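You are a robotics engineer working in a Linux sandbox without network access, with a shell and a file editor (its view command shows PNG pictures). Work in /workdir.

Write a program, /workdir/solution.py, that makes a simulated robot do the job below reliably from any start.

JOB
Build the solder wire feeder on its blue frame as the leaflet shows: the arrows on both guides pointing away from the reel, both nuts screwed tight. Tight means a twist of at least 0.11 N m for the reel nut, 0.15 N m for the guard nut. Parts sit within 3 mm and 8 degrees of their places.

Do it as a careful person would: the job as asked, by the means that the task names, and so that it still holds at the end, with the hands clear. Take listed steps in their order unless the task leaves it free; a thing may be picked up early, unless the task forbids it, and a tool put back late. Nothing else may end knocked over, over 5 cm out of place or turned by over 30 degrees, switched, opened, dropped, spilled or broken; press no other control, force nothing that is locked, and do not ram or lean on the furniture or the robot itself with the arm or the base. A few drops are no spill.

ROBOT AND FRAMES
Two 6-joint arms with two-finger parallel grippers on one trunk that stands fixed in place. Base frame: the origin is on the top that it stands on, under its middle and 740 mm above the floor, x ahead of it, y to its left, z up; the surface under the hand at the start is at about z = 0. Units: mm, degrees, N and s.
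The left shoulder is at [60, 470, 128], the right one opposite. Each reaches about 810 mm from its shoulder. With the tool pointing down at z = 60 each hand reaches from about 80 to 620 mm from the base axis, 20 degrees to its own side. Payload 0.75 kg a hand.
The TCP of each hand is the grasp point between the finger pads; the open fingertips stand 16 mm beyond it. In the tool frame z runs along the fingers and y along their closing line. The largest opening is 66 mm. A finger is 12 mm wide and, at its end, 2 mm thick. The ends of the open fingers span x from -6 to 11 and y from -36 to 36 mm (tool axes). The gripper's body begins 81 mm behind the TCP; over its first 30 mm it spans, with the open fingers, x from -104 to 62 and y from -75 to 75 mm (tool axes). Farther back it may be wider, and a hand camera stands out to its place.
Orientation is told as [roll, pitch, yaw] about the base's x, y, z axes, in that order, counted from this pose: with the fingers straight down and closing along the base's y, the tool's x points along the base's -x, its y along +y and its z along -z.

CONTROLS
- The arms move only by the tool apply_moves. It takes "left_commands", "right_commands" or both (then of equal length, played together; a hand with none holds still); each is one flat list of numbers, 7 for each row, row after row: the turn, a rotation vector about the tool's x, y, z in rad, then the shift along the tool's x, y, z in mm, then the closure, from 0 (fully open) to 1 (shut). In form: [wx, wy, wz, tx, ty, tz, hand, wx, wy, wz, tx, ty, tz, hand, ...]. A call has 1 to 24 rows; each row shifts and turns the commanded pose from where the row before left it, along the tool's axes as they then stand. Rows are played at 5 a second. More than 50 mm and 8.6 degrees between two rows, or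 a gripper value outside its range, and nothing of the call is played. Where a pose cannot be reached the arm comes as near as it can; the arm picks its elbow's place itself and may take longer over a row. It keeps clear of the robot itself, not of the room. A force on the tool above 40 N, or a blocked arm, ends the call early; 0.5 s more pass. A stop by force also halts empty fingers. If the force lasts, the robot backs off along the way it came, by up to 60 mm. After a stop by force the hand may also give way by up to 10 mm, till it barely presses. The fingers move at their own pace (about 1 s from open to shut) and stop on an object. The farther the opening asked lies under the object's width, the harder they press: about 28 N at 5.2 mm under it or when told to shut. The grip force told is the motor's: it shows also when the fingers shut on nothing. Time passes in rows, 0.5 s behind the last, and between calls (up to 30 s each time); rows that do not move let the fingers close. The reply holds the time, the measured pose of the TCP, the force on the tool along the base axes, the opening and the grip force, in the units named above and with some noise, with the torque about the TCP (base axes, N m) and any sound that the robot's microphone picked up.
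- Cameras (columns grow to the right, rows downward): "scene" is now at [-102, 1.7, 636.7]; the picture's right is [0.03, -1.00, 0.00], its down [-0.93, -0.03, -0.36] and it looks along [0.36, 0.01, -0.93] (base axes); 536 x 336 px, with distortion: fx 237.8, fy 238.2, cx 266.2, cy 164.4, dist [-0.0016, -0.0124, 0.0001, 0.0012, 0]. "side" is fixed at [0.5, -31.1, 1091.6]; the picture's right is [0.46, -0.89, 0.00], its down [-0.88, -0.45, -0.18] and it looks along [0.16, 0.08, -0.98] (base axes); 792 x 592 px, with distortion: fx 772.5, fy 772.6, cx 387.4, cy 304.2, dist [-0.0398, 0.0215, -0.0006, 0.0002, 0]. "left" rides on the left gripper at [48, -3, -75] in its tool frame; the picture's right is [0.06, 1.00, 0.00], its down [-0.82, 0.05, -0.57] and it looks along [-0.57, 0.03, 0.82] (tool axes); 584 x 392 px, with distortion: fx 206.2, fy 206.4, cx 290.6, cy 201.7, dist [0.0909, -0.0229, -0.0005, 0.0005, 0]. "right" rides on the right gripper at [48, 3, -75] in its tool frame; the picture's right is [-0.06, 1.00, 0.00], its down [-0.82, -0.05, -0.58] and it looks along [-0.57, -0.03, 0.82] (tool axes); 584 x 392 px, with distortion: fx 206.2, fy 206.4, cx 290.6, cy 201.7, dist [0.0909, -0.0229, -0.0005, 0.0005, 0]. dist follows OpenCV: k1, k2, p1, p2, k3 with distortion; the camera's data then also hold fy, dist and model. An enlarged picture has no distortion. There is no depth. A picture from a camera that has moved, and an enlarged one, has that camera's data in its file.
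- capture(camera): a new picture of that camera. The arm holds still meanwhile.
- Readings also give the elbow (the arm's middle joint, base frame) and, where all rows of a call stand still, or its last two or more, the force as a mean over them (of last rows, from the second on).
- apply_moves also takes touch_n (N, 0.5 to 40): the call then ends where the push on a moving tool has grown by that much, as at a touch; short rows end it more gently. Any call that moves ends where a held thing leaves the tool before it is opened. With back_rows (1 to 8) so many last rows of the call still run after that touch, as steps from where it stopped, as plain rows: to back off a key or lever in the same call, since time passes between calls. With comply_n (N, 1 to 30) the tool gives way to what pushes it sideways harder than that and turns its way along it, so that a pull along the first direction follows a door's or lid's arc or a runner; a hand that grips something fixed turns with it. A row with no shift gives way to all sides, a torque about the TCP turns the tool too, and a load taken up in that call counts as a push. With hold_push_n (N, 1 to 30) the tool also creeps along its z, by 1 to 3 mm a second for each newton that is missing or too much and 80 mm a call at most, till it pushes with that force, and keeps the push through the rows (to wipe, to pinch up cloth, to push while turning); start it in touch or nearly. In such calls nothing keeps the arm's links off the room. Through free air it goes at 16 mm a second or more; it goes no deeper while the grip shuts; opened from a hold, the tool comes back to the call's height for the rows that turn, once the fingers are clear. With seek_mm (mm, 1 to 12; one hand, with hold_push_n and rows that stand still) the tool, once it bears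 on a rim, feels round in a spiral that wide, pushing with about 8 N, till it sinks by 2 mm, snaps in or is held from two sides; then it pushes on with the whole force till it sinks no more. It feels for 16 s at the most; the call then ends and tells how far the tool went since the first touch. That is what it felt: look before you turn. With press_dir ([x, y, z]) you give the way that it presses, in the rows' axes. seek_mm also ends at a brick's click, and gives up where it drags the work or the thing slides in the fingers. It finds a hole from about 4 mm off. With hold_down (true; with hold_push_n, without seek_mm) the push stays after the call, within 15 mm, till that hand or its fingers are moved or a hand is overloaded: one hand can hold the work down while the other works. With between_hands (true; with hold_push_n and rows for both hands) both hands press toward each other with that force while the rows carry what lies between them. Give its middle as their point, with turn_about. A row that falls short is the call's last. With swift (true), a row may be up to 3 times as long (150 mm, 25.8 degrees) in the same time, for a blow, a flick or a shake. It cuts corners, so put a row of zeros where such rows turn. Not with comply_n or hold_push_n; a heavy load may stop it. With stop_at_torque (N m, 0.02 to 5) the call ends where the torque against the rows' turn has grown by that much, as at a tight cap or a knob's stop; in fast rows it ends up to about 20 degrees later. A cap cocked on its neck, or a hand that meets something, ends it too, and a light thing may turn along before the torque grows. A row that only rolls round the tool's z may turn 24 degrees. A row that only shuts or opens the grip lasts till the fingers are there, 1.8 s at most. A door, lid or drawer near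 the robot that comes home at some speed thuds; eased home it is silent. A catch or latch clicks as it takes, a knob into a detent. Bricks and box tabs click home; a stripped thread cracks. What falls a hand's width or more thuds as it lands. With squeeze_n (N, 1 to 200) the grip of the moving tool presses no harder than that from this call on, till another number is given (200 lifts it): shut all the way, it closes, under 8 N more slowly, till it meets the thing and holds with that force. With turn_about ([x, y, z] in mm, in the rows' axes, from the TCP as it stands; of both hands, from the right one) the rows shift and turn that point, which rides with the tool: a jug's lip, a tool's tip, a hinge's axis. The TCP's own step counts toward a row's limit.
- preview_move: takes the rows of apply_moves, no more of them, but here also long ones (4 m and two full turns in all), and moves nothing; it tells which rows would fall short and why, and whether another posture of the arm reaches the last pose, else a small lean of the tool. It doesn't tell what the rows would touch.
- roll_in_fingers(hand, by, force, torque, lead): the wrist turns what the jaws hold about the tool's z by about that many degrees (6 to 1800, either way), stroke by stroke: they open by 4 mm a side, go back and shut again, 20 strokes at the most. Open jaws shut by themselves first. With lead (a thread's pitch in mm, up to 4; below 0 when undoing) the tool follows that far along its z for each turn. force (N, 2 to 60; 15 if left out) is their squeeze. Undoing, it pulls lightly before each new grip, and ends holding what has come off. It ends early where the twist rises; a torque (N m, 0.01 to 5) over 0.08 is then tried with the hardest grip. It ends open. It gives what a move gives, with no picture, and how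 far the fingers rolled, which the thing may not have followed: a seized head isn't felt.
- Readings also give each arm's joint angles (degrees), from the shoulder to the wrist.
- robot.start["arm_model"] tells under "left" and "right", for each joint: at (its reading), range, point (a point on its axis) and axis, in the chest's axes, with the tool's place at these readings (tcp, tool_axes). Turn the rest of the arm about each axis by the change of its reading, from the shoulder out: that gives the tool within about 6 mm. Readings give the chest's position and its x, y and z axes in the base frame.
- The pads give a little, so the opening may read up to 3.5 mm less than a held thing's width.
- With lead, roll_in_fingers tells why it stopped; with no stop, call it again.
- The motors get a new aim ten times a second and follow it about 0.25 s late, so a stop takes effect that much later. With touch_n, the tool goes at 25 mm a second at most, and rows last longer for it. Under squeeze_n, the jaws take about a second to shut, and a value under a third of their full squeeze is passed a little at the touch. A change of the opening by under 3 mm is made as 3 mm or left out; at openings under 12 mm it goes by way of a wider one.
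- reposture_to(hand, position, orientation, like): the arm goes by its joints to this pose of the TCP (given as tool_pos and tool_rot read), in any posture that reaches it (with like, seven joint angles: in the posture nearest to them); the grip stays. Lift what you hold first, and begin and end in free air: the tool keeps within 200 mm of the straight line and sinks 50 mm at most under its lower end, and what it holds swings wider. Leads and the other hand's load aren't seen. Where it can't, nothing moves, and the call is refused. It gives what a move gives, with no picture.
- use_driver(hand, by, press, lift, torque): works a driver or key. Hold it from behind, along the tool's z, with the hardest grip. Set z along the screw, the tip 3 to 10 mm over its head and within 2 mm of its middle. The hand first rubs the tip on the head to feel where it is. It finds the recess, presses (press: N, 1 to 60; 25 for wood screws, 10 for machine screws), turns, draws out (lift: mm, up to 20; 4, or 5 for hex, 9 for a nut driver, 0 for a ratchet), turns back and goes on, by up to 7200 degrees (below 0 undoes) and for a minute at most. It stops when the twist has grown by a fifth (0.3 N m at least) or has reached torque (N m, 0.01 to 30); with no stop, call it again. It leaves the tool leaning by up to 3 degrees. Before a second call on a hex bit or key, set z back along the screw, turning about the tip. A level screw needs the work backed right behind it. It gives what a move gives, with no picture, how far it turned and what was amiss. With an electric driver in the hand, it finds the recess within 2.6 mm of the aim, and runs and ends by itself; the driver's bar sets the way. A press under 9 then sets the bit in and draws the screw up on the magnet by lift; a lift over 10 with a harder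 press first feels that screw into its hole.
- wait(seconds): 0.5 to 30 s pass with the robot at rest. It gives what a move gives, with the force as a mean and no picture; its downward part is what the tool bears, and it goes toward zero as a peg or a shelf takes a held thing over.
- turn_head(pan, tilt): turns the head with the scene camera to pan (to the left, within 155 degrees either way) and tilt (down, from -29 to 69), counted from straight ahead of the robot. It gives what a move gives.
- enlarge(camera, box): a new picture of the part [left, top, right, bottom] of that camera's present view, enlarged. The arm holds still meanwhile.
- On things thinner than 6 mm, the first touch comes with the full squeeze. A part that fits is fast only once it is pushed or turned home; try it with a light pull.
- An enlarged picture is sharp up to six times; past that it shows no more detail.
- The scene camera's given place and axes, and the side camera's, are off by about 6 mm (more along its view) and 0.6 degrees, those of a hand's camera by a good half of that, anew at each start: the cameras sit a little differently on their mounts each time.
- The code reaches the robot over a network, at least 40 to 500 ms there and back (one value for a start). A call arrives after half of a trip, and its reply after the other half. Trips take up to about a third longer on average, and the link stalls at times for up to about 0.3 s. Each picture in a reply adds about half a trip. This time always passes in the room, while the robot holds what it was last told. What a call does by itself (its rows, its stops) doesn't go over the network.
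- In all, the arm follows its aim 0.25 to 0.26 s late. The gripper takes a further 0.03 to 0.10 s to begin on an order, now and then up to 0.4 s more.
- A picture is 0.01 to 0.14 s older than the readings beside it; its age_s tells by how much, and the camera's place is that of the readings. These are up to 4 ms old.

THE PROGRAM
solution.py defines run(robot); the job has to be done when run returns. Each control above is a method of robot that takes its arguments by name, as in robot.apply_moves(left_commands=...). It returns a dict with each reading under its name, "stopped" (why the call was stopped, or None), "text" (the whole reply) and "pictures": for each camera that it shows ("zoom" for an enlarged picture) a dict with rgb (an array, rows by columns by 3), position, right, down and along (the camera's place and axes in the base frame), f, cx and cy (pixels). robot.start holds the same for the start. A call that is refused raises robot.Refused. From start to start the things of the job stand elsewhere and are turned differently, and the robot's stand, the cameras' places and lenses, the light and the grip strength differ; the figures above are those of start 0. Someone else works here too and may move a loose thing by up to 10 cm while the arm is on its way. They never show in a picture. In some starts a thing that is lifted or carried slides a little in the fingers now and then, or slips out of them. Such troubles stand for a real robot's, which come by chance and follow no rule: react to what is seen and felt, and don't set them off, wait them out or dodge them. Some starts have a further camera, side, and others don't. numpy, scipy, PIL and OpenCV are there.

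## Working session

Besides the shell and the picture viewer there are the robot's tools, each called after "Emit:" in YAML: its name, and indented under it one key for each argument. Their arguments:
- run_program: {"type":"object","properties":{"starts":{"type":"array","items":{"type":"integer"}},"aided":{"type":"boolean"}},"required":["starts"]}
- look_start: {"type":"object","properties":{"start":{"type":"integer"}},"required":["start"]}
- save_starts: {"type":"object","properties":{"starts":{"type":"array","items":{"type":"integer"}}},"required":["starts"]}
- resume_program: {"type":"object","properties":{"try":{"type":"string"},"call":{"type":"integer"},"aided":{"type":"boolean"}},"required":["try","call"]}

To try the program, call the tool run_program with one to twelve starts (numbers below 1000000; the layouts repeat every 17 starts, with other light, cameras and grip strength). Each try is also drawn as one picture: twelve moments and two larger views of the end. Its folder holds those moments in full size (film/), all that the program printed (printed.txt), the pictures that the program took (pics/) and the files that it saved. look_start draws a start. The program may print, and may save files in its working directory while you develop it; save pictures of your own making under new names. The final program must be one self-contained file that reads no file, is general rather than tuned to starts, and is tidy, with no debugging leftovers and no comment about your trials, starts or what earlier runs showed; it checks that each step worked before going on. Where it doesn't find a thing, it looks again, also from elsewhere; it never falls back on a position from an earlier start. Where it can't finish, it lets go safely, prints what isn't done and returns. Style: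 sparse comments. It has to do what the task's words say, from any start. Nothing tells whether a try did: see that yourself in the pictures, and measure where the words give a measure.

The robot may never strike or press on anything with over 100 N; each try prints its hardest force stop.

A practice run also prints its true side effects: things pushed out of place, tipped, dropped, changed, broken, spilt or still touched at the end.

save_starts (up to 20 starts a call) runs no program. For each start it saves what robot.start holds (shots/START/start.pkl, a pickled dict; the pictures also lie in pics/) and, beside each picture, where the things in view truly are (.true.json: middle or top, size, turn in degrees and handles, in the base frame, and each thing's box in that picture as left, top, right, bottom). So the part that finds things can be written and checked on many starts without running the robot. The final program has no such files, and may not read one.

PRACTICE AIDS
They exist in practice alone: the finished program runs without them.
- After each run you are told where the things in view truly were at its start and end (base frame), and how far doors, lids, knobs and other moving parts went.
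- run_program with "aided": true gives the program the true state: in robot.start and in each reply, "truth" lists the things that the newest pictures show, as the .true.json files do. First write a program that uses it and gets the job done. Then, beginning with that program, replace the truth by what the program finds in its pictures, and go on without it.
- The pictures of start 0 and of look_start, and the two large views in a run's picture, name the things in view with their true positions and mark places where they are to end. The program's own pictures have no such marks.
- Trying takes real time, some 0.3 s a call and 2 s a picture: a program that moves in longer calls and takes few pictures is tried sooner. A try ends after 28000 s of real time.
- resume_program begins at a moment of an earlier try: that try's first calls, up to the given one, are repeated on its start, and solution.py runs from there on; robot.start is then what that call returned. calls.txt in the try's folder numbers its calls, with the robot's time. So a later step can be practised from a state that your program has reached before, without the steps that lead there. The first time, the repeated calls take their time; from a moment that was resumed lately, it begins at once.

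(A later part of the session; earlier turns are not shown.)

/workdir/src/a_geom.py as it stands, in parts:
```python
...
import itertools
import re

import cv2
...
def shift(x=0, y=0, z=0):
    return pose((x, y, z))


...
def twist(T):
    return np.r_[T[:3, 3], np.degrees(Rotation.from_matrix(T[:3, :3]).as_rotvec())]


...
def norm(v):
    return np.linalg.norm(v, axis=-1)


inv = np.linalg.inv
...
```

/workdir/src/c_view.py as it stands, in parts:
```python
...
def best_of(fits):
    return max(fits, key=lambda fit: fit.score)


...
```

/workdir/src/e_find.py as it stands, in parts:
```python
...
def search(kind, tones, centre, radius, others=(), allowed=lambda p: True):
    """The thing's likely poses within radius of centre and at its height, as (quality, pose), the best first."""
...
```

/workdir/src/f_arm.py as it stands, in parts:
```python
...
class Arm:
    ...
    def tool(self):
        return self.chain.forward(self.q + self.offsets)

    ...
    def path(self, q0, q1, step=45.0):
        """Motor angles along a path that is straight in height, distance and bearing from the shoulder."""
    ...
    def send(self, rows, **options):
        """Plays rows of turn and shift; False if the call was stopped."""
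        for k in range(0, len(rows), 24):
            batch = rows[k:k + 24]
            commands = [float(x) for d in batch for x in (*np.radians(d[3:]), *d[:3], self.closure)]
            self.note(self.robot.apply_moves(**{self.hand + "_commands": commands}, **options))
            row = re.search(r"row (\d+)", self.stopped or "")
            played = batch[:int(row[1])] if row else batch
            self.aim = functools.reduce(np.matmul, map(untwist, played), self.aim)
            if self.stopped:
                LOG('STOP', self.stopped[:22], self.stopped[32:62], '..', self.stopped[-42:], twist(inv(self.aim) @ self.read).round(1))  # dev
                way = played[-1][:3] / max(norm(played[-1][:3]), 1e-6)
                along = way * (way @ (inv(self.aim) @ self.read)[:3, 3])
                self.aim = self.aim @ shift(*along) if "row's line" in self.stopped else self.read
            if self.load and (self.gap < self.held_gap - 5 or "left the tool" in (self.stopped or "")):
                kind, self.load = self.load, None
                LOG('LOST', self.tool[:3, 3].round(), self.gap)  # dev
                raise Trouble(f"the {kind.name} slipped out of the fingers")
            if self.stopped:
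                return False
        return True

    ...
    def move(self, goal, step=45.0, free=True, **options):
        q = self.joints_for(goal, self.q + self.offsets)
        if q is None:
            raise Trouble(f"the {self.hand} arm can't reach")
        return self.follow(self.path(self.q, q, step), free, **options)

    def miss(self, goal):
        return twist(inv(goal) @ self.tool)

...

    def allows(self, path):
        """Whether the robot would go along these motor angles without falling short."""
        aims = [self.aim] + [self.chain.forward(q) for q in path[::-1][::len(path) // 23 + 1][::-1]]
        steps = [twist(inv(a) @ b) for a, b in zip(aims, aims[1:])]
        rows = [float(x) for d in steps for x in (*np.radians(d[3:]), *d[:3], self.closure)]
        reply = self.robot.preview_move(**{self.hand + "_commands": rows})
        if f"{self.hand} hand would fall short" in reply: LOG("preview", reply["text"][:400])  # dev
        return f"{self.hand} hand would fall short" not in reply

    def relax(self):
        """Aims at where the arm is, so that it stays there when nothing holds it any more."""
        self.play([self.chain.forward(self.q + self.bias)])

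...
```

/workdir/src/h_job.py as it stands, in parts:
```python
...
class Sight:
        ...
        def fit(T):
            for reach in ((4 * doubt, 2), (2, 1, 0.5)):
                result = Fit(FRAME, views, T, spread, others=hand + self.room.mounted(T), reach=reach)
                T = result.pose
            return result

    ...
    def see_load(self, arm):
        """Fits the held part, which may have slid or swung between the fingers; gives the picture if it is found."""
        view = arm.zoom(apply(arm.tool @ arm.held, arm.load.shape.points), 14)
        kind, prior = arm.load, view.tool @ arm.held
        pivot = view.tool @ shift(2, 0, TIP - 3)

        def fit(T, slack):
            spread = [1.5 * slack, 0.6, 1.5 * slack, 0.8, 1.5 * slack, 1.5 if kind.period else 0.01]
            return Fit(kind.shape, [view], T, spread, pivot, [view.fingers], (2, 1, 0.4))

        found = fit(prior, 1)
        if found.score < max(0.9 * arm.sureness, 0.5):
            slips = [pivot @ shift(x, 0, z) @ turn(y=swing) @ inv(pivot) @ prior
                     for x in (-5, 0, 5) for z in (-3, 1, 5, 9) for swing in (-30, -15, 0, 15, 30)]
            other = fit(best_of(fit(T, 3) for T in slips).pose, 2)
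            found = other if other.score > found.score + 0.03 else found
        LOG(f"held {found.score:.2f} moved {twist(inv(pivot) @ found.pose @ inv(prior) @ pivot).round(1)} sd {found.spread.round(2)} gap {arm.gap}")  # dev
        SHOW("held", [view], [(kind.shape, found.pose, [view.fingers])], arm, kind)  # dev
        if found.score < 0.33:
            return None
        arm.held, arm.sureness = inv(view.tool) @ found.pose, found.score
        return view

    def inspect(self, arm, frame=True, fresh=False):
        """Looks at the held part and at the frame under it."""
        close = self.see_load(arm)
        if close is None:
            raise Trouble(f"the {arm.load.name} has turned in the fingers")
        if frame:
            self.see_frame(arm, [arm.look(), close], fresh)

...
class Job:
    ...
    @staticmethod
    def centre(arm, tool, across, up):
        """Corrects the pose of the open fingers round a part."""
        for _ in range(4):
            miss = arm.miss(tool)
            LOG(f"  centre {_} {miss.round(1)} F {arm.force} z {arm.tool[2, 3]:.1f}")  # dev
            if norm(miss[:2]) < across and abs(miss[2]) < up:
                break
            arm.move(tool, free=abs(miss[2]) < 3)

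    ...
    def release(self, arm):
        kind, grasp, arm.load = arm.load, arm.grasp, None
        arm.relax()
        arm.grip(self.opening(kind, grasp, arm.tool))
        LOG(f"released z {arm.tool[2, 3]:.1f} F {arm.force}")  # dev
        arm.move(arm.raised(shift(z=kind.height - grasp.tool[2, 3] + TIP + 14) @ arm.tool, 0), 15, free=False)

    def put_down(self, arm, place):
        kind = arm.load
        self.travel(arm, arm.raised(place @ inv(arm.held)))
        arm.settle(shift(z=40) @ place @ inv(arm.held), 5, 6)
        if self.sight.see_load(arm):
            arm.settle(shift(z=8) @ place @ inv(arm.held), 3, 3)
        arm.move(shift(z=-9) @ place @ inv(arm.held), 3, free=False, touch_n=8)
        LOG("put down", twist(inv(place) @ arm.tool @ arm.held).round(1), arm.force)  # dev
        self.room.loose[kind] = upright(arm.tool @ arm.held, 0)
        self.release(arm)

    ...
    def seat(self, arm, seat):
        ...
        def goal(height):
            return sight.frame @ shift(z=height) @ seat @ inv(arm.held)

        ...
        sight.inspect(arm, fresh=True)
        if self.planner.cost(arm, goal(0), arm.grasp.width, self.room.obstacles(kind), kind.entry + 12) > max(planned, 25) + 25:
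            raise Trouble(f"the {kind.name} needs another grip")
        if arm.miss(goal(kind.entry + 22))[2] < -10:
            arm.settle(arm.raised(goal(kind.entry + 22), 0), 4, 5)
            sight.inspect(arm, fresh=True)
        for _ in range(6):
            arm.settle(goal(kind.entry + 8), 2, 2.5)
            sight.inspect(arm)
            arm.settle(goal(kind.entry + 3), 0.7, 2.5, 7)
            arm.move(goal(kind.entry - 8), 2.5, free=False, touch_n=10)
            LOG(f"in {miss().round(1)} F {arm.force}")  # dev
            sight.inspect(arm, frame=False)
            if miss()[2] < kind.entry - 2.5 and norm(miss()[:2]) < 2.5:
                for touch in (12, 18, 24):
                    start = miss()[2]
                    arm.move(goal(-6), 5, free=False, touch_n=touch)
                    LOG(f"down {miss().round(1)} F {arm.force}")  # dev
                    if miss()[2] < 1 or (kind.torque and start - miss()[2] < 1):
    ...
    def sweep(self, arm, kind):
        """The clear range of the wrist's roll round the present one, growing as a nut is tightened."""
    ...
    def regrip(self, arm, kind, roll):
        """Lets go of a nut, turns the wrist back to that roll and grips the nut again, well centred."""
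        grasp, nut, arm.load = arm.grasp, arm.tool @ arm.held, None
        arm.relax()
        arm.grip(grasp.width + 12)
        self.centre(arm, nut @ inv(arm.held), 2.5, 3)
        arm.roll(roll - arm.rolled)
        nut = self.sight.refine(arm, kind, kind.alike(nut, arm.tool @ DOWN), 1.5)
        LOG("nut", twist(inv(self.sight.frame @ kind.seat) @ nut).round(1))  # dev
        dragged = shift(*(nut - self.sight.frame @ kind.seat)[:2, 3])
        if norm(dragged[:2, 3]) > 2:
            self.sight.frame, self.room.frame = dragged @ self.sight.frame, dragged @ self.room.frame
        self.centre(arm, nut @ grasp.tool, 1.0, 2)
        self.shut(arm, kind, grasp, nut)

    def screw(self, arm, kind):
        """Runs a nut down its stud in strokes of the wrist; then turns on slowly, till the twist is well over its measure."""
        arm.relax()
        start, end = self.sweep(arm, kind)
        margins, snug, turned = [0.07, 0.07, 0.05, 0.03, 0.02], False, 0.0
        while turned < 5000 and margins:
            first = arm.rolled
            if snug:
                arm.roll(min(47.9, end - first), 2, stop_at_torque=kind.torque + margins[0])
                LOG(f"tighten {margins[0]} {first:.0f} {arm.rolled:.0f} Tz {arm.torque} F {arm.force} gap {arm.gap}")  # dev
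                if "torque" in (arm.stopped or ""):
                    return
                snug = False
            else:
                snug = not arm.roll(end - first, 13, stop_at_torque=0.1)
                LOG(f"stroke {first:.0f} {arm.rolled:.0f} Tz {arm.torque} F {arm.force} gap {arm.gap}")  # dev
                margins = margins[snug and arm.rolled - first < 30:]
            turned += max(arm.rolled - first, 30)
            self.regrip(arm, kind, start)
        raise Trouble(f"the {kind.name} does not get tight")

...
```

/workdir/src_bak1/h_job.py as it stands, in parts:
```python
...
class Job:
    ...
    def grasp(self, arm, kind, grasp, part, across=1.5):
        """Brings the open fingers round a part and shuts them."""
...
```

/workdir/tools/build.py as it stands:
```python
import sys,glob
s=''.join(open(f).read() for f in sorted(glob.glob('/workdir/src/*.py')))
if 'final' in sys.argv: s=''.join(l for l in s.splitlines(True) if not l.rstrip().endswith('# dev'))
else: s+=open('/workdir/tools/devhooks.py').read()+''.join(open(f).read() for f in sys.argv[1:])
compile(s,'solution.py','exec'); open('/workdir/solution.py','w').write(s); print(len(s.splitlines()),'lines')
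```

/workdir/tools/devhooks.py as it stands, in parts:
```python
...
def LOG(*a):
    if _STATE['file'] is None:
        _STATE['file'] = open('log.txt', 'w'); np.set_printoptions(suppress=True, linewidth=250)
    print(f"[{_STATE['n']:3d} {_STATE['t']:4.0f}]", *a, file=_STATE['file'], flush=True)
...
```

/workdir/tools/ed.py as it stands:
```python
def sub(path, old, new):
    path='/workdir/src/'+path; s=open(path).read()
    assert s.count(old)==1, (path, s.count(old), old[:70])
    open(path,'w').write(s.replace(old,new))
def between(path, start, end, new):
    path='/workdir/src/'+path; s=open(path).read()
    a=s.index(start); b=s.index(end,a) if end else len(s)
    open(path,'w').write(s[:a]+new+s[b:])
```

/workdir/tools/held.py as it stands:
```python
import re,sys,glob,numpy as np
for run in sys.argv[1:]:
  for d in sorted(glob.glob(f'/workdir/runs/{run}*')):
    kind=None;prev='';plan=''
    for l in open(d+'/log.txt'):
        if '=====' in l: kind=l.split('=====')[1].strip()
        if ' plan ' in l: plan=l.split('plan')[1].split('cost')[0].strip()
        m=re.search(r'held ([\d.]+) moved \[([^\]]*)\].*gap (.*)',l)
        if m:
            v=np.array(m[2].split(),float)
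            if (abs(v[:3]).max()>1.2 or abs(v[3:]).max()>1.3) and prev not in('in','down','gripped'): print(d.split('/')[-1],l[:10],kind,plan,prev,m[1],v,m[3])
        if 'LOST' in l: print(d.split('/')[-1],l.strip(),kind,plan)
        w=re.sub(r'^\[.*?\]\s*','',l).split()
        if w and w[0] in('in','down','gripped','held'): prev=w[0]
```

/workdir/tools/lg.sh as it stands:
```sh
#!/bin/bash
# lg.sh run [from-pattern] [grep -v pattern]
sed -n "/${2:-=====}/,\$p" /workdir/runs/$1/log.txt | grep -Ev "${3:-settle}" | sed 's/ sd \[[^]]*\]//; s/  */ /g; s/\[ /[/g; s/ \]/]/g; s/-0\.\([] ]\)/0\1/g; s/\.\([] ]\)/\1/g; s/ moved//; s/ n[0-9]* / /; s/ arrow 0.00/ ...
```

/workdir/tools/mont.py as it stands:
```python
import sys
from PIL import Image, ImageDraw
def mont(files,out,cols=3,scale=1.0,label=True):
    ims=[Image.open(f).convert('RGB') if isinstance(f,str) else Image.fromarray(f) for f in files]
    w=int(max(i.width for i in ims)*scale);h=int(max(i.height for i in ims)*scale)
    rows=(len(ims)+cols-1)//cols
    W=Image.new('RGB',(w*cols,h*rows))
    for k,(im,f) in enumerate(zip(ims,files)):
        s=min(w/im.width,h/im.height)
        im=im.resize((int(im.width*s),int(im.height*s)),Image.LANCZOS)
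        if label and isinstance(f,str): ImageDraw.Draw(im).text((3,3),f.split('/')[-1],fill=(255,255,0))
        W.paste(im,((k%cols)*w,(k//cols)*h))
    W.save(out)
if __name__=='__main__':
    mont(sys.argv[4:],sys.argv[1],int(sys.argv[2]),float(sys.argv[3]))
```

```bash
cd /workdir && for s in 2 3 5 12; do echo "--- $s"; W=150 tools/lg.sh 022_start$s "===== guard nut" "settle|survey|parked|unseen|refine|spot|held|centre [0-9]" | sed -n '/sweep/,$p' | head -50; done
```

```text
--- 2
[518 512] sweep [-151 159] 109
[519 514] stroke 109 159 Tz 0.03 F [-1.7 -1.7 -2.1] gap 24.1
[523 520] nut [-1.6 -1.1 6.7 0.9 0.7 -145.9]
[525 522] gripped gap 24.8 of 25.4, [3.3 7.4 -0.5]
[526 530] stroke -150 158 Tz 0.05 F [-0.8 0.8 0.4] gap 24.8
[530 536] nut [-2.9 -3.5 6.1 0.6 1 -145.8]
[532 538] gripped gap 24.8 of 25.4, [2.7 8.1 -0.8]
[533 544] stroke -151 159 Tz 0.07 F [0.5 3.8 0.2] gap 24.4
[537 549] nut [-0.6 -1.2 5.2 0.5 1.2 -146.2]
[538 550] gripped gap 24.4 of 25.4, [2.8 5.3 0.2]
[539 559] stroke -151 158 Tz 0.08 F [-0.2 0.6 0.7] gap 24.1
[543 564] nut [-1.5 -2.9 4.2 0.3 0.8 -145.8]
[545 566] gripped gap 24.8 of 25.4, [-1.9 -3.6 0.1]
[546 572] stroke -150 159 Tz 0.07 F [0.7 0.4 0.1] gap 24.4
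[550 577] nut [0.3 -0.1 3.5 0.9 0.6 -146.2]
[554 581] gripped gap 24.8 of 25.4, [1.5 1 4.1]
[555 588] stroke -150 159 Tz 0.07 F [0.3 -1.1 2.6] gap 24.8
[559 593] nut [0.3 -0.4 2.7 1 0.1 -145.9]
[560 594] gripped gap 24.1 of 25.4, [1.9 2.2 -0.5]
[561 603] stroke -151 159 Tz 0.12 F [0.5 0.4 -0.2] gap 24.1
[565 608] nut [-0.5 -1.6 1.8 1.3 -0.2 -145.9]
[567 610] gripped gap 24.4 of 25.4, [-2.2 -6.2 0.2]
[568 615] STOP stopped in row 23 (rig the torque grew by the amount . the commanded pose is now the measured one [-5.1 -0.7 9.5 1 -1.4 -17.9]
[568 615] stroke -149 128 Tz -0.2 F [0.3 0.2 0.9] gap 24.1
--- 3
[430 427] sweep [-160 150] -90
[431 433] stroke -90 150 Tz 0.08 F [-1.2 -1.1 -2.4] gap 24.8
[435 438] nut [0.6 0.3 5 -1.2 1.3 9.5]
[437 440] gripped gap 24.5 of 25.4, [3.1 4.8 0.1]
[438 446] stroke -159 149 Tz 0.06 F [1.5 2 0.6] gap 24.1
[442 451] nut [3.2 0.2 4 -0.8 1.2 10]
[443 452] gripped gap 24.7 of 25.4, [-0.2 0.1 0.5]
[444 458] stroke -160 149 Tz 0.06 F [-2 -1.3 -0.2] gap 24.4
[448 463] nut [0.7 -0.1 3.4 -0.5 1.2 10.1]
[451 466] gripped gap 24.8 of 25.4, [-1.2 -5.4 0.2]
[452 471] stroke -159 150 Tz 0.07 F [-0.7 -5.3 3.5] gap 24.8
[456 476] nut [1.1 -0.4 2.2 -0.1 0.7 10.7]
[458 479] gripped gap 24.7 of 25.4, [-1.4 -3.8 1.6]
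[459 484] stroke -159 150 Tz 0.1 F [0.6 -1 1.8] gap 24.6
[463 489] nut [1.1 -0.2 1.5 0.4 0.7 10.5]
[464 491] gripped gap 24.2 of 25.4, [0.7 0.1 0.2]
[465 498] stroke -160 149 Tz 0.09 F [0 1.3 -0.8] gap 24.1
[469 503] nut [2.8 -0.3 0.6 0.3 0.6 10.8]
[471 505] gripped gap 24.6 of 25.4, [3.3 3 0.2]
[472 512] stroke -159 149 Tz 0.12 F [-0.3 -0.4 0.8] gap 24.4
[476 518] nut [5.2 -0.2 -0.4 0.4 -0.1 11]
[478 520] gripped gap 24.8 of 25.4, [0.9 -0.1 0.9]
[479 524] STOP stopped in row 7 (righ he torque grew by the amount a . the commanded pose is now the measured one [3.1 3.6 11.2 -1.7 0.5 -7.7]
[479 524] stroke -159 -77 Tz -0.19 F [0 0.6 1.2] gap 24.8
--- 5
[634 662] sweep [-152 158] -62
[635 670] stroke -62 158 Tz 0.04 F [-2.2 0.8 -7.8] gap 24.2
[639 676] nut [3.4 -1 4.3 -0.3 0.3 30.2]
[644 680] gripped gap 24.5 of 25.4, [-0.4 -1.1 3.3]
[645 688] stroke -151 158 Tz 0.05 F [-0.3 3.6 2] gap 24.4
[649 694] nut [1.6 1.9 3.3 0 -0.1 30.6]
[654 698] gripped gap 24.8 of 25.4, [0.5 -0.7 1.7]
[655 705] stroke -151 158 Tz 0.07 F [-1.7 2.6 1.3] gap 24.8
[659 711] nut [2.6 2.5 2.6 0.3 -0.9 30.5]
[664 716] gripped gap 24.5 of 25.4, [1.2 -2.7 1.8]
[665 722] stroke -152 158 Tz 0.08 F [-0.7 0.1 0.2] gap 24.4
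[669 728] nut [1.3 0.6 1.6 0.4 -1 30.8]
[674 733] gripped gap 24.4 of 25.4, [-0.8 0 -0.3]
[675 741] stroke -152 158 Tz 0.04 F [-0.1 0.9 2.5] gap 24.2
[681 749] nut [2.9 2.6 0.5 0.8 -1.2 30.3]
[686 753] gripped gap 24.6 of 25.4, [1.6 -2.6 2.8]
[687 764] stroke -151 158 Tz 0.06 F [2.3 -3.4 -0.4] gap 24.5
[691 769] nut [0.4 -0.9 -0.3 0.5 -0.4 31.3]
[696 774] gripped gap 24.8 of 25.4, [-0.1 -0.2 1.9]
[697 782] stroke -152 158 Tz 0.06 F [-0.2 0.4 2.5] gap 24.8
[701 788] nut [0.2 -1.1 -1.1 0.9 0.1 31.3]
[706 792] gripped gap 24.1 of 25.4, [-1.3 0.6 3.1]
[707 795] STOP stopped in row 9 (left e torque grew by the amount as . the commanded pose is now the measured one [1.6 2.5 -3.3 -0.6 1 -21.5]
[707 795] stroke -151 -56 Tz -0.17 F [0.8 0.3 -2.3] gap 24.1
--- 12
[575 596] sweep [-155 155] 65
[576 599] stroke 65 154 Tz 0.03 F [1.7 -3.1 -0.8] gap 24.8
[580 604] nut [-1.9 -1.3 5 -2.9 0.4 173.7]
[585 608] gripped gap 24.6 of 25.4, [0.5 0.3 1.8]
[586 617] stroke -154 154 Tz 0.09 F [-1.7 2.4 5.3] gap 24.4
[590 622] nut [-4.1 -4.5 4 -1.9 0.8 173.7]
[595 627] gripped gap 24.8 of 25.4, [0.6 -1.1 2.5]
[596 633] stroke -154 155 Tz 0.11 F [-1.2 1.9 2.4] gap 24.6
[604 642] nut [-3.8 -4.3 3.2 -1.3 0.6 173.4]
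[609 646] gripped gap 24.8 of 25.4, [-0.2 1 0.1]
[610 654] stroke -155 155 Tz 0.1 F [-1.1 2.5 1.4] gap 24.8
[614 659] nut [-2.3 -2.3 2.4 -1 0.8 173.2]
[619 664] gripped gap 24.4 of 25.4, [-1.2 0.4 1.8]
[620 669] stroke -154 154 Tz 0.09 F [-0.1 1.4 1.2] gap 24.2
[624 675] nut [-1.1 -0.9 1.6 -1.2 1 173.1]
[629 679] gripped gap 24.6 of 25.4, [-0.7 -2.9 3.9]
[630 688] stroke -154 155 Tz 0.07 F [0.3 -3.8 0.3] gap 24.4
[634 693] nut [-2.4 -2.5 0.8 -1.8 0.6 172.6]
[639 697] gripped gap 24.8 of 25.4, [0.2 0.9 2.5]
[640 707] stroke -154 155 Tz 0.09 F [-0.1 0.3 4.5] gap 24.8
[644 712] nut [-2 -1.7 -0.1 -1.8 0.6 173.1]
[648 716] gripped gap 24.8 of 25.4, [1.4 -4.4 0.3]
[649 724] stroke -154 155 Tz 0.08 F [0.7 -4.8 0.7] gap 24.6
[653 729] nut [-1.1 -1.1 -1.2 -2 0.4 173.1]
[656 732] gripped gap 24.2 of 25.4, [-0.8 4.4 0.6]
[657 734] STOP stopped in row 4 (left e torque grew by the amount as . the commanded pose is now the measured one [0.1 6.1 -0.3 -0.9 -0.8 -19.4]
[657 734] stroke -155 -122 Tz -0.26 F [0.8 0.4 0.1] gap 24.0
```

```bash
cd /workdir && ls runs/022_start1 | head -5; sed -n 515,521p runs/022_start1/calls.txt | cut -c1-600; grep -rl "commanded" --include=*.txt runs | head -20; grep -h -B1 -A22 "commanded pose" runs/00[1-6]*/printed.txt | head -60 | cut -c1-300
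```

```text
calls.txt
film
film.png
fits.pkl
log.txt
515 633.8 s apply_moves
516 634.8 s apply_moves
517 637.1 s apply_moves
518 637.4 s enlarge
519 639.1 s apply_moves
520 639.4 s enlarge
521 639.9 s capture
runs/022_start3/log.txt
runs/012_start14/log.txt
runs/013_start14/log.txt
runs/022_start12/log.txt
runs/014_start14/log.txt
runs/022_start5/log.txt
runs/017_start0/log.txt
runs/019_start1/log.txt
runs/006_start0/printed.txt
runs/017_start2/log.txt
runs/017_start2/printed.txt
runs/012_start11/log.txt
runs/015_start5/log.txt
runs/022_start2/log.txt
runs/015_start2/log.txt
runs/006_start10/printed.txt
runs/017_start1/log.txt
runs/017_start3/log.txt
runs/009_start11/log.txt
runs/009_start11/printed.txt
-4 [293.0, 176.3, 15.8] [-6.4, 9.5, 34.5]
STOP stopped in row 1 (left hand): the force on the tool passed its limit at 48 N (the readings are from after the stop); the commanded pose is now the measured one
(np.float64(97.08899649944473), 130, -320)
26 [133.5, -317.9, 28.5] [0.8, 0.4, 1.9]
22 [134.2, -316.4, 23.9] [1.8, 0.5, 2.6]
19 [134.5, -316.1, 21.7] [-0.3, -0.2, 1.8]
16 [134.4, -315.9, 18.9] [1.2, 1.2, 1.3]
13 [134.2, -315.8, 15.9] [0.7, 1.2, 2.2]
10 [134.2, -316.2, 14.3] [0.9, -4.2, 15.3]
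STOP stopped in row 1 (right hand): the force on the tool passed its limit at 40 N (the readings are from after the stop); the commanded pose is now the measured one
7 [134.2, -316.1, 14.2] [0.5, -1.1, 3.7]
4 [134.5, -316.1, 14.2] [-3.9, -9.1, 25.3]
STOP stopped in row 1 (right hand): the force on the tool passed its limit at 45 N (the readings are from after the stop); the commanded pose is now the measured one
0 [134.2, -316.1, 14.2] [-1.2, -0.3, 4.8]
-4 [134.5, -316.1, 14.2] [-5.2, -9.2, 27.4]
STOP stopped in row 2 (right hand): the force on the tool passed its limit at 44 N (the readings are from after the stop); the commanded pose is now the measured one
STOP stopped in row 13 (right hand): the force on the tool passed its limit at 46 N (the readings are from after the stop); the commanded pose is now the measured one
--
10 [132.7, 296.7, 17.4] [-3.5, 7.9, 28.9]
STOP stopped in row 1 (left hand): the force on the tool passed its limit at 41 N (the readings are from after the stop); the commanded pose is now the measured one
7 [132.7, 296.7, 17.6] [-0.4, 1.6, 8.3]
4 [132.8, 296.7, 17.5] [-2.9, 8.0, 20.6]
STOP stopped in row 1 (left hand): the force on the tool passed its limit at 40 N (the readings are from after the stop); the commanded pose is now the measured one
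0 [132.8, 296.7, 17.6] [-0.8, 1.6, 8.1]
-4 [132.9, 296.6, 17.4] [-4.2, 10.6, 30.0]
(np.float64(110.12179768570503), 130, -320)
26 [154.0, -320.1, 18.4] [-5.2, -4.6, 21.0]
STOP stopped in row 1 (right hand): the force on the tool passed its limit at 47 N (the readings are from after the stop); the commanded pose is now the measured one
22 [154.1, -320.1, 18.4] [-3.4, -2.5, 8.5]
19 [154.2, -320.1, 18.4] [-6.8, -7.1, 21.2]
16 [154.3, -320.0, 18.3] [-11.6, -12.3, 35.2]
STOP stopped in row 1 (right hand): the force on the tool passed its limit at 40 N (the readings are from after the stop); the commanded pose is now the measured one
13 [154.1, -320.1, 18.5] [-3.9, -1.2, 6.9]
10 [154.1, -320.1, 18.4] [-8.8, -7.1, 22.7]
STOP stopped in row 1 (right hand): the force on the tool passed its limit at 43 N (the readings are from after the stop); the commanded pose is now the measured one
7 [154.1, -320.0, 18.4] [-3.2, -1.3, 8.0]
4 [154.1, -320.0, 18.4] [-5.8, -6.7, 21.0]
STOP stopped in row 1 (right hand): the force on the tool passed its limit at 48 N (the readings are from after the stop); the commanded pose is now the measured one
0 [154.1, -320.0, 18.4] [-3.8, -2.0, 7.9]
-4 [154.2, -320.0, 18.3] [-9.8, -10.2, 29.5]
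Traceback (most recent call last):
  File "solution.py", line 111, in run
    b.rec('grip',robot.enlarge(camera='side',box=[int(u-170),int(v-127),int(u+170),int(v+127)]))
                 ~~~~~~~~~~~~~^^^^^^^^^^^^^^^^^^^^^^^^^^^^^^^^^^^^^^^^^^^^^^^^^^^^^^^^^^^^^^^^^
Refused: -1 is not a number from 0 to 592
--
7 [132.2, 245.9, 15.4] [-1.9, 5.8, 27.1]
STOP stopped in row 1 (left hand): the force on the tool passed its limit at 43 N (the readings are from after the stop); the commanded pose is now the measured one
4 [131.9, 245.9, 15.5] [-0.9, 1.1, 1.7]
0 [132.2, 246.3, 15.4] [-3.0, 6.4, 19.8]
STOP stopped in row 1 (left hand): the force on the tool passed its limit at 43 N (the readings are from after the stop); the commanded pose is now the measured one
```

```bash
cd /workdir && cat > /tmp/e2.py <<'EOF'
import sys; sys.path.insert(0,'/workdir/tools')
from ed import *
G='g_room.py'; H='h_job.py'; P='d_parts.py'; A='f_arm.py'
between(A,'''            row = re.search(r"row (\\d+)"''','''            if self.load and (self.gap <''','''            self.aim = functools.reduce(np.matmul, map(untwist, batch), self.aim)
            if self.stopped:
                LOG('STOP', self.stopped[:130], twist(inv(self.aim) @ self.read).round(1))  # dev
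                self.aim = self.read
''')
sub('a_geom.py','import re\n','')
sub(A,'''    def allows(self, path):''','''    def sink(self, goal, step=6.0, press=3.0):
        """Goes down to goal in short steps, for as long as there is room; so the soft arm never presses hard."""
        for _ in range(16):
            height = self.tool[2, 3] - goal[2, 3]
            done = self.move(shift(z=max(height - step, -press)) @ goal, 3.2, free=False)
            LOG(f"  sink {height:.1f} -> {self.tool[2, 3] - goal[2, 3]:.1f} F {self.force}")  # dev
            if not done or height < step - press or self.tool[2, 3] - goal[2, 3] > height - 1.5:
                break

    def allows(self, path):''')
sub(H,'''        arm.move(shift(z=-9) @ place @ inv(arm.held), 3, free=False, touch_n=8)
''','''        arm.sink(place @ inv(arm.held), press=2.5)
''')
between(H,'''            arm.move(goal(kind.entry - 8), 2.5''','''                sight.inspect(arm)
                LOG("seat"''','''            arm.sink(goal(kind.entry - 4), 5.5, 2)
            LOG(f"in {miss().round(1)} F {arm.force}")  # dev
            sight.inspect(arm, frame=False)
            if miss()[2] < kind.entry - 2.5 and norm(miss()[:2]) < 2.5:
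                for step in (6,) if kind.torque else (6, 9, 12):
                    arm.sink(goal(0), step, step / 2)
                    LOG(f"down {miss().round(1)} F {arm.force}")  # dev
                    if miss()[2] < 1:
                        break
''')
sub(H,'''    def centre(arm, tool, across, up):''','''    def centre(arm, tool, across, up, aloft=False):''')
sub(H,'free=abs(miss[2]) < 3)','free=aloft or abs(miss[2]) < 3)')
sub(H,'self.centre(arm, nut @ inv(arm.held), 2.5, 3)','self.centre(arm, nut @ inv(arm.held), 2.5, 3, True)')
sub(H,'self.centre(arm, nut @ grasp.tool, 1.0, 2)','self.centre(arm, nut @ grasp.tool, 1.0, 2, True)')
sub(H,'''        arm.relax()
        start, end = self.sweep(arm, kind)''','''        start, end = self.sweep(arm, kind)''')
sub(H,'''            first = arm.rolled
            if snug:''','''            arm.move(shift(z=-3) @ arm.tool, free=False)
            first = arm.rolled
            LOG(f"  pressed {arm.tool[:3, 3].round(1)} F {arm.force} bias {arm.bias.round(2)}")  # dev
            if snug:''')
sub(H,'''                margins = margins[snug and arm.rolled - first < 30:]
''','''                margins = margins[1:] if snug and arm.rolled - first < 30 else margins
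''')
sub(H,'''LOG(f"stroke {first:.0f} {arm.rolled:.0f} Tz''','''LOG(f"stroke {first:.0f} {arm.rolled:.0f} {arm.tool[:3, 3].round(1)} Tz''')
EOF
python3 /tmp/e2.py && python3 tools/build.py && W=170 tools/lg.sh 022_start12 "===== drive" "settle|parked|unseen" | head -40
```

```text
1636 lines
[155 181] ===== drive roller
[170 187] plan right g0 cost 22.1 q6 [33, -43] to [160 -50]
[172 204] spot [(0.93, array([3., 4., -6]))]
[174 206] refine 0.64 [0.2 0.9 3.3 0.1 0.1 -6.7] z -2.6
[176 207] refine 0.67 [-0.4 -0.1 1.1 -0.2 0.1 -0.2] z -1.5
[177 208] centre 0 [-0.6 -0.3 -4.6 -0.2 -0.2 -0.2] F [0.2 0.4 1.6] z 24.1
[178 209] centre 1 [-0.6 -0.7 1 0.3 -0.2 0.3] F [0.9 0.7 1.7] z 18.6
[179 211] gripped gap 24.6 of 26, [0 0.5 5.2]
[181 211] held 0.59 [-2.7 -0.2 2.6 0.6 -5.1 0.2] gap 24.6
[184 216] held 0.03 [0.3 -1.2 -0.8 -0.1 -0.3 0.3] gap 21.8
[185 218] STOP stopped in row 1 (righ he held thing left the tool; t . the commanded pose is now the measured one [-0.5 1.4 0.4 -0.3 0.3 -0.3]
[185 218] LOST [160 -48 62] 0.0
[185 218] TROUBLE the drive roller slipped out of the fingers
[198 224] survey drive roller 1.01 [195 -127 0] -7
[200 224] plan right g0 cost 21.6 q6 [16, -43] to [160 -50]
[202 241] spot [(1.0, array([2., 5., -4]))]
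[204 242] refine 0.66 [0.1 0.6 1.7 -0.3 0.1 -4.6] z -2.4
[206 244] refine 0.66 [0.1 -0.2 0.7 -0.1 0.1 -0.1] z -1.7
[207 245] centre 0 [0.8 -0.6 -3.7 0.2 0 0.1] F [0.2 0.9 1.7] z 23.0
[208 246] centre 1 [0 -0.4 0.7 0.2 0.1 0.2] F [0.3 0.1 1.4] z 18.6
[209 247] gripped gap 24.6 of 26, [-0.6 -1.3 3.9]
[211 248] held 0.79 [-0.3 0.1 -1.3 0.2 -0.1 -0.2] gap 24.6
[214 253] held 0.71 [-0.1 0 0.1 0 -0.1 -0.1] gap 24.6
[216 255] STOP stopped in row 6 (righ he force on the tool changed b . e row's line, as far along as the tool got [1.9 -0.8 -5.4 -0.1 0.6 -0.2]
[216 255] put down [0.5 -0.3 -1.7 -0.2 -0.1 0] [0.1 0.4 2.4]
[218 257] released z 20.1 F [0.4 3 -1.6]
[234 265] plan left g2 cost 14.6 q6 [59, 76] 
[236 281] spot [(0.92, array([-1., 1., -4]))]
[238 282] refine 0.53 [0.1 0.9 0.9 0.2 0.2 1.5] z -3.2
[240 284] refine 0.57 [0.1 0.1 0.9 -0.1 0 -0.2] z -2.3
[241 285] centre 0 [-0.2 0.8 -4.1 0.1 0 0] F [1.2 -0.6 0.7] z 22.7
[242 286] centre 1 [0.1 1.1 0.5 0.1 0 -0.2] F [0.6 -1.8 1.6] z 18.1
[243 287] gripped gap 24.4 of 26, [-0.8 2.7 4]
[246 289] held 0.68 [-1 0.3 -1.9 0.1 -0.1 0.7] gap 24.4
[248 291] held 0.67 [0.2 -0.1 -0.2 0.2 0.2 0.3] gap 24.4
[249 291] frame 0.60/0.57 [0 -0.2 0 -0.1 -0.2 0]
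[251 292] held 0.65 [0.2 0 1.3 0.1 0.4 1.6] gap 24.4
[252 292] frame 0.61/0.59 [0 0.3 0.1 -0.1 -0.2 0]
[254 294] held 0.67 [0 0 0 -0.1 0 0.9] gap 24.4
[255 294] frame 0.62/0.60 [0.1 0.1 -0.2 -0.1 0 0]
```

```bash
cd /workdir && python3 tools/mont.py /tmp/m.png 3 0.8 runs/022_start12/v181_held.jpg runs/022_start12/v184_held.jpg runs/022_start12/v211_held.jpg && python3 tools/held.py 022 | cut -c1-200 | head -50
```

```text
022_start0 [213  255] drive roller left g1 held 0.52 [-0.4  0.   1.6  0.4 -0.6 -0.7] 24.5
022_start0 [254  289] drive roller left g1 held 0.68 [ 2.1  0.  -3.2  0.   5.6 -0.1] 24.5
022_start0 [300  343] inlet guide left g7 held 0.75 [-1.  -0.1  2.7  0.2  0.2  0. ] 29.2
022_start1 [255  340] drive roller left g2 held 0.73 [ 0.1  0.  -0.1 -0.1  2.   1.1] 24.6
022_start12 [ 89  122] pinch lever left g0 held 0.57 [ 0.  -0.3 -1.   0.4  1.7 -0.7] 39.6
022_start12 [185  218] LOST [160. -48.  62.] 0.0 drive roller right g0
022_start12 [251  292] drive roller left g2 held 0.65 [ 0.2 -0.   1.3  0.1  0.4  1.6] 24.4
022_start12 [312  355] inlet guide right g1 held 0.78 [-0.2 -0.1  2.3  0.1  3.  -0. ] 29.2
022_start2 [ 89  124] pinch lever left g15 held 0.54 [  0.1   0.    0.5   3.6 -13.3   1.4] 19.2
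022_start3 [121  167] pinch lever right g1 held 0.56 [ 0.2 -0.   0.1  2.2  0.4  0.1] 39.6
022_start3 [124  170] pinch lever right g1 held 0.53 [ 0.  -0.1  0.4  1.6 -0.3 -0. ] 39.6
022_start3 [127  172] pinch lever right g1 held 0.53 [-0.  -0.1  0.8  1.5 -0.6 -0.2] 39.6
022_start5 [ 88  125] pinch lever left g19 held 0.58 [-0.  -0.1 -0.  -1.2 -2.7 -0.7] 16.9
022_start5 [250  298] drive roller right g0 held 0.52 [-0.3 -0.1  1.   0.1 -1.4 -1.3] 24.5
022_start5 [346  388] inlet guide left g0 held 0.81 [ 0.   0.   2.1 -0.   0.1 -0. ] 29.3
022_start5 [527  575] roller guard left g0 held 0.73 [ 0.1 -0.1  3.2  0.4 -1.3 -0.1] 17.4
```

View /tmp/m.png

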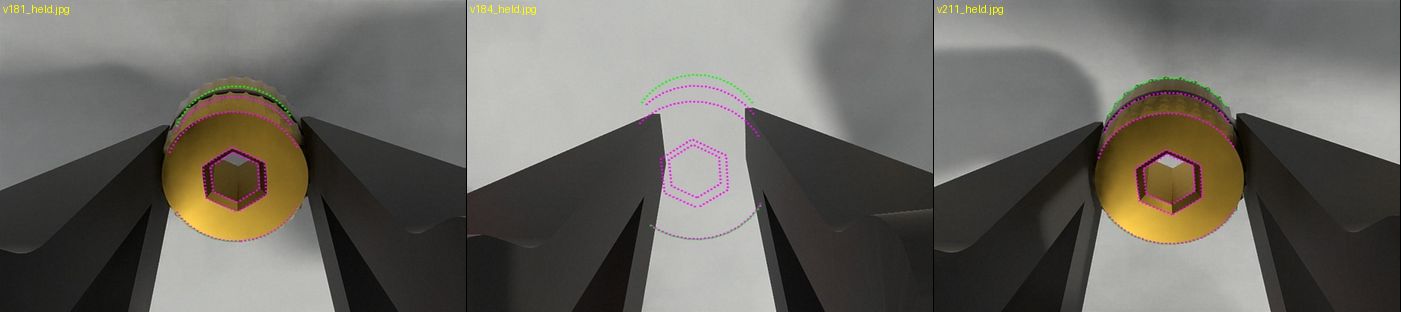

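```bash
cd /workdir && cat > /tmp/e3.py <<'EOF'
import sys; sys.path.insert(0,'/workdir/tools')
from ed import *
G='g_room.py'; H='h_job.py'; P='d_parts.py'; A='f_arm.py'
sub(H,'''        found = fit(prior, 1)
''','''        steps = [(0, 0, 0)] + [(x, 0, z) for x in (-1.2, 1.2) for z in (-3, -1, 2) if not arm.sureness]
        found = best_of(fit(pivot @ shift(*step) @ inv(pivot) @ prior, 1) for step in steps)
''')
EOF
python3 /tmp/e3.py && python3 tools/build.py
```

```text
1637 lines
```

Emit:
run_program:
  starts: [0,1,3,12]

```text
start 0: the program ran to its end; ended at 1114 s after 1008 calls; force stops 0; side effects: none; picture: runs/023_start0/film.png
truly, at the start (base frame, mm): feeder frame middle [161.0, 27.0, 46.0], turned -93.0 degrees; cork brake disc middle [319.0, 338.0, 6.0], turned 90.0 degrees; wire reel middle [107.0, 189.0, 18.0], turned 138.0 degrees; pinch lever middle [212.0, 419.0, 13.0], turned 114.0 degrees; drive roller middle [306.0, 23.0, 8.0], turned -45.0 degrees; pinch roller middle [98.0, -141.0, 8.0], turned 74.0 degrees; inlet guide middle [8.0, 132.0, 14.0], turned 153.0 degrees; outlet guide middle [219.0, -160.0, 14.0], turned -83.0 degrees; roller guard middle [307.0, -246.0, 7.0], turned -171.0 degrees; reel nut middle [187.0, 242.0, 10.0], turned 171.0 degrees; guard nut middle [42.0, -161.0, 10.0], turned -105.0 degrees; leaflet middle [473.0, 64.0, 133.0], turned -89.0 degrees; terminal block middle [519.0, -298.0, 13.0], turned -95.0 degrees; terminal block middle [522.0, -371.0, 13.0], turned -85.0 degrees; terminal block middle [517.0, -439.0, 13.0], turned -91.0 degrees
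truly, at the end (base frame, mm): feeder frame middle [160.0, 27.0, 46.0], turned -93.0 degrees; cork brake disc middle [185.0, 91.0, 38.0], turned 148.0 degrees; wire reel middle [185.0, 92.0, 61.0], turned 165.0 degrees; pinch lever middle [188.0, -13.0, 45.0], turned -93.0 degrees; drive roller middle [147.0, -7.0, 50.0], turned -153.0 degrees; pinch roller middle [174.0, -8.0, 50.0], turned 29.0 degrees; inlet guide middle [162.0, 31.0, 46.0], turned -92.0 degrees; outlet guide middle [158.0, -53.0, 46.0], turned -93.0 degrees; roller guard middle [146.0, -11.0, 69.0], turned -93.0 degrees; reel nut middle [185.0, 92.0, 89.0], turned -128.0 degrees; guard nut middle [113.0, -5.0, 85.0], turned -151.0 degrees; corner bracket middle [468.0, 504.0, 22.0], turned -92.0 degrees; corner bracket middle [467.0, 558.0, 22.0], turned -89.0 degrees; spare bracket bin middle [490.0, 560.0, 35.0], turned -88.0 degrees; corner bracket middle [467.0, 610.0, 22.0], turned -93.0 degrees; corner bracket middle [513.0, 510.0, 22.0], turned -85.0 degrees
Trying again: the drive roller does not go on
Trying again: the drive roller slipped out of the fingers
The feeder is built.

start 1: the program ran to its end; ended at 1133 s after 835 calls; force stops 0; side effects: none; picture: runs/023_start1/film.png
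truly, at the start (base frame, mm): feeder frame middle [251.0, 66.0, 46.0], turned -7.0 degrees; cork brake disc middle [178.0, 256.0, 6.0], turned 2.0 degrees; wire reel middle [95.0, 289.0, 18.0], turned -152.0 degrees; pinch lever middle [304.0, 341.0, 13.0], turned -168.0 degrees; drive roller middle [292.0, 209.0, 8.0], turned -40.0 degrees; pinch roller middle [303.0, -337.0, 8.0], turned 40.0 degrees; inlet guide middle [206.0, -168.0, 14.0], turned -127.0 degrees; outlet guide middle [88.0, -63.0, 14.0], turned 166.0 degrees; roller guard middle [385.0, -95.0, 7.0], turned -33.0 degrees; reel nut middle [208.0, 429.0, 10.0], turned -85.0 degrees; guard nut middle [319.0, -256.0, 10.0], turned 140.0 degrees; leaflet middle [562.0, 85.0, 133.0], turned -88.0 degrees; terminal block middle [619.0, -298.0, 13.0], turned -95.0 degrees; terminal block middle [622.0, -371.0, 13.0], turned -85.0 degrees
truly, at the end (base frame, mm): feeder frame middle [251.0, 64.0, 46.0], turned -8.0 degrees; cork brake disc middle [188.0, 95.0, 38.0], turned 175.0 degrees; wire reel middle [188.0, 95.0, 61.0], turned 111.0 degrees; pinch lever middle [293.0, 89.0, 45.0], turned -8.0 degrees; drive roller middle [283.0, 48.0, 50.0], turned -8.0 degrees; pinch roller middle [287.0, 74.0, 50.0], turned 62.0 degrees; inlet guide middle [246.0, 67.0, 46.0], turned -8.0 degrees; outlet guide middle [330.0, 55.0, 46.0], turned -8.0 degrees; roller guard middle [287.0, 47.0, 69.0], turned -8.0 degrees; reel nut middle [188.0, 95.0, 89.0], turned 87.0 degrees; guard nut middle [278.0, 15.0, 85.0], turned 43.0 degrees
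Trying again: the drive roller is not where it was
The feeder is built.

start 3: the program ran to its end; ended at 1097 s after 1013 calls; force stops 0; side effects: none; picture: runs/023_start3/film.png
truly, at the start (base frame, mm): feeder frame middle [310.0, -77.0, 46.0], turned -149.0 degrees; cork brake disc middle [201.0, 192.0, 6.0], turned 56.0 degrees; wire reel middle [290.0, 222.0, 18.0], turned 39.0 degrees; pinch lever middle [397.0, 289.0, 13.0], turned -126.0 degrees; drive roller middle [133.0, -342.0, 8.0], turned -80.0 degrees; pinch roller middle [381.0, -221.0, 8.0], turned 172.0 degrees; inlet guide middle [302.0, -343.0, 14.0], turned -89.0 degrees; outlet guide middle [114.0, -239.0, 14.0], turned 56.0 degrees; roller guard middle [422.0, -360.0, 7.0], turned 173.0 degrees; reel nut middle [88.0, 335.0, 10.0], turned 153.0 degrees; guard nut middle [246.0, -226.0, 10.0], turned -122.0 degrees; corner bracket middle [567.0, 458.0, 22.0], turned -89.0 degrees; corner bracket middle [567.0, 510.0, 22.0], turned -93.0 degrees; corner bracket middle [568.0, 405.0, 22.0], turned -92.0 degrees; spare bracket bin middle [590.0, 460.0, 35.0], turned -88.0 degrees; corner bracket middle [610.0, 462.0, 22.0], turned -85.0 degrees
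truly, at the end (base frame, mm): feeder frame middle [310.0, -77.0, 46.0], turned -149.0 degrees; cork brake disc middle [378.0, -62.0, 38.0], turned -77.0 degrees; wire reel middle [378.0, -62.0, 61.0], turned -34.0 degrees; pinch lever middle [293.0, -123.0, 45.0], turned -149.0 degrees; drive roller middle [275.0, -85.0, 50.0], turned -89.0 degrees; pinch roller middle [289.0, -108.0, 50.0], turned -127.0 degrees; inlet guide middle [316.0, -77.0, 46.0], turned -149.0 degrees; outlet guide middle [243.0, -120.0, 46.0], turned -149.0 degrees; roller guard middle [271.0, -87.0, 69.0], turned -149.0 degrees; reel nut middle [378.0, -62.0, 89.0], turned -115.0 degrees; guard nut middle [258.0, -56.0, 85.0], turned -82.0 degrees
Trying again: the pinch lever is not where it was
Trying again: the pinch lever needs another grip
Trying again: no hand gets at the reel nut
The feeder is built.

start 12: the program ran to its end; ended at 1021 s after 908 calls; force stops 0; side effects: none; picture: runs/023_start12/film.png
truly, at the start (base frame, mm): feeder frame middle [233.0, 133.0, 46.0], turned -92.0 degrees; cork brake disc middle [305.0, 318.0, 6.0], turned 70.0 degrees; wire reel middle [267.0, -52.0, 18.0], turned -93.0 degrees; pinch lever middle [84.0, 118.0, 13.0], turned 62.0 degrees; drive roller middle [133.0, -113.0, 8.0], turned 52.0 degrees; pinch roller middle [326.0, 199.0, 8.0], turned -3.0 degrees; inlet guide middle [347.0, -177.0, 14.0], turned -66.0 degrees; outlet guide middle [394.0, -100.0, 14.0], turned 117.0 degrees; roller guard middle [388.0, -258.0, 7.0], turned -104.0 degrees; reel nut middle [207.0, 422.0, 10.0], turned 173.0 degrees; guard nut middle [221.0, -224.0, 10.0], turned -21.0 degrees; leaflet middle [554.0, 87.0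, 133.0], turned -85.0 degrees
truly, at the end (base frame, mm): feeder frame middle [232.0, 134.0, 46.0], turned -92.0 degrees; cork brake disc middle [256.0, 199.0, 38.0], turned 143.0 degrees; wire reel middle [257.0, 199.0, 61.0], turned -48.0 degrees; pinch lever middle [261.0, 95.0, 45.0], turned -93.0 degrees; drive roller middle [219.0, 100.0, 50.0], turned 147.0 degrees; pinch roller middle [246.0, 100.0, 50.0], turned 26.0 degrees; inlet guide middle [234.0, 139.0, 46.0], turned -92.0 degrees; outlet guide middle [231.0, 54.0, 46.0], turned -92.0 degrees; roller guard middle [219.0, 96.0, 69.0], turned -92.0 degrees; reel nut middle [256.0, 199.0, 89.0], turned -112.0 degrees; guard nut middle [186.0, 102.0, 85.0], turned -17.0 degrees; corner bracket middle [568.0, 504.0, 22.0], turned -92.0 degrees
Trying again: the inlet guide lies otherwise than was thought
Trying again: the roller guard slipped out of the fingers
The feeder is built.
```

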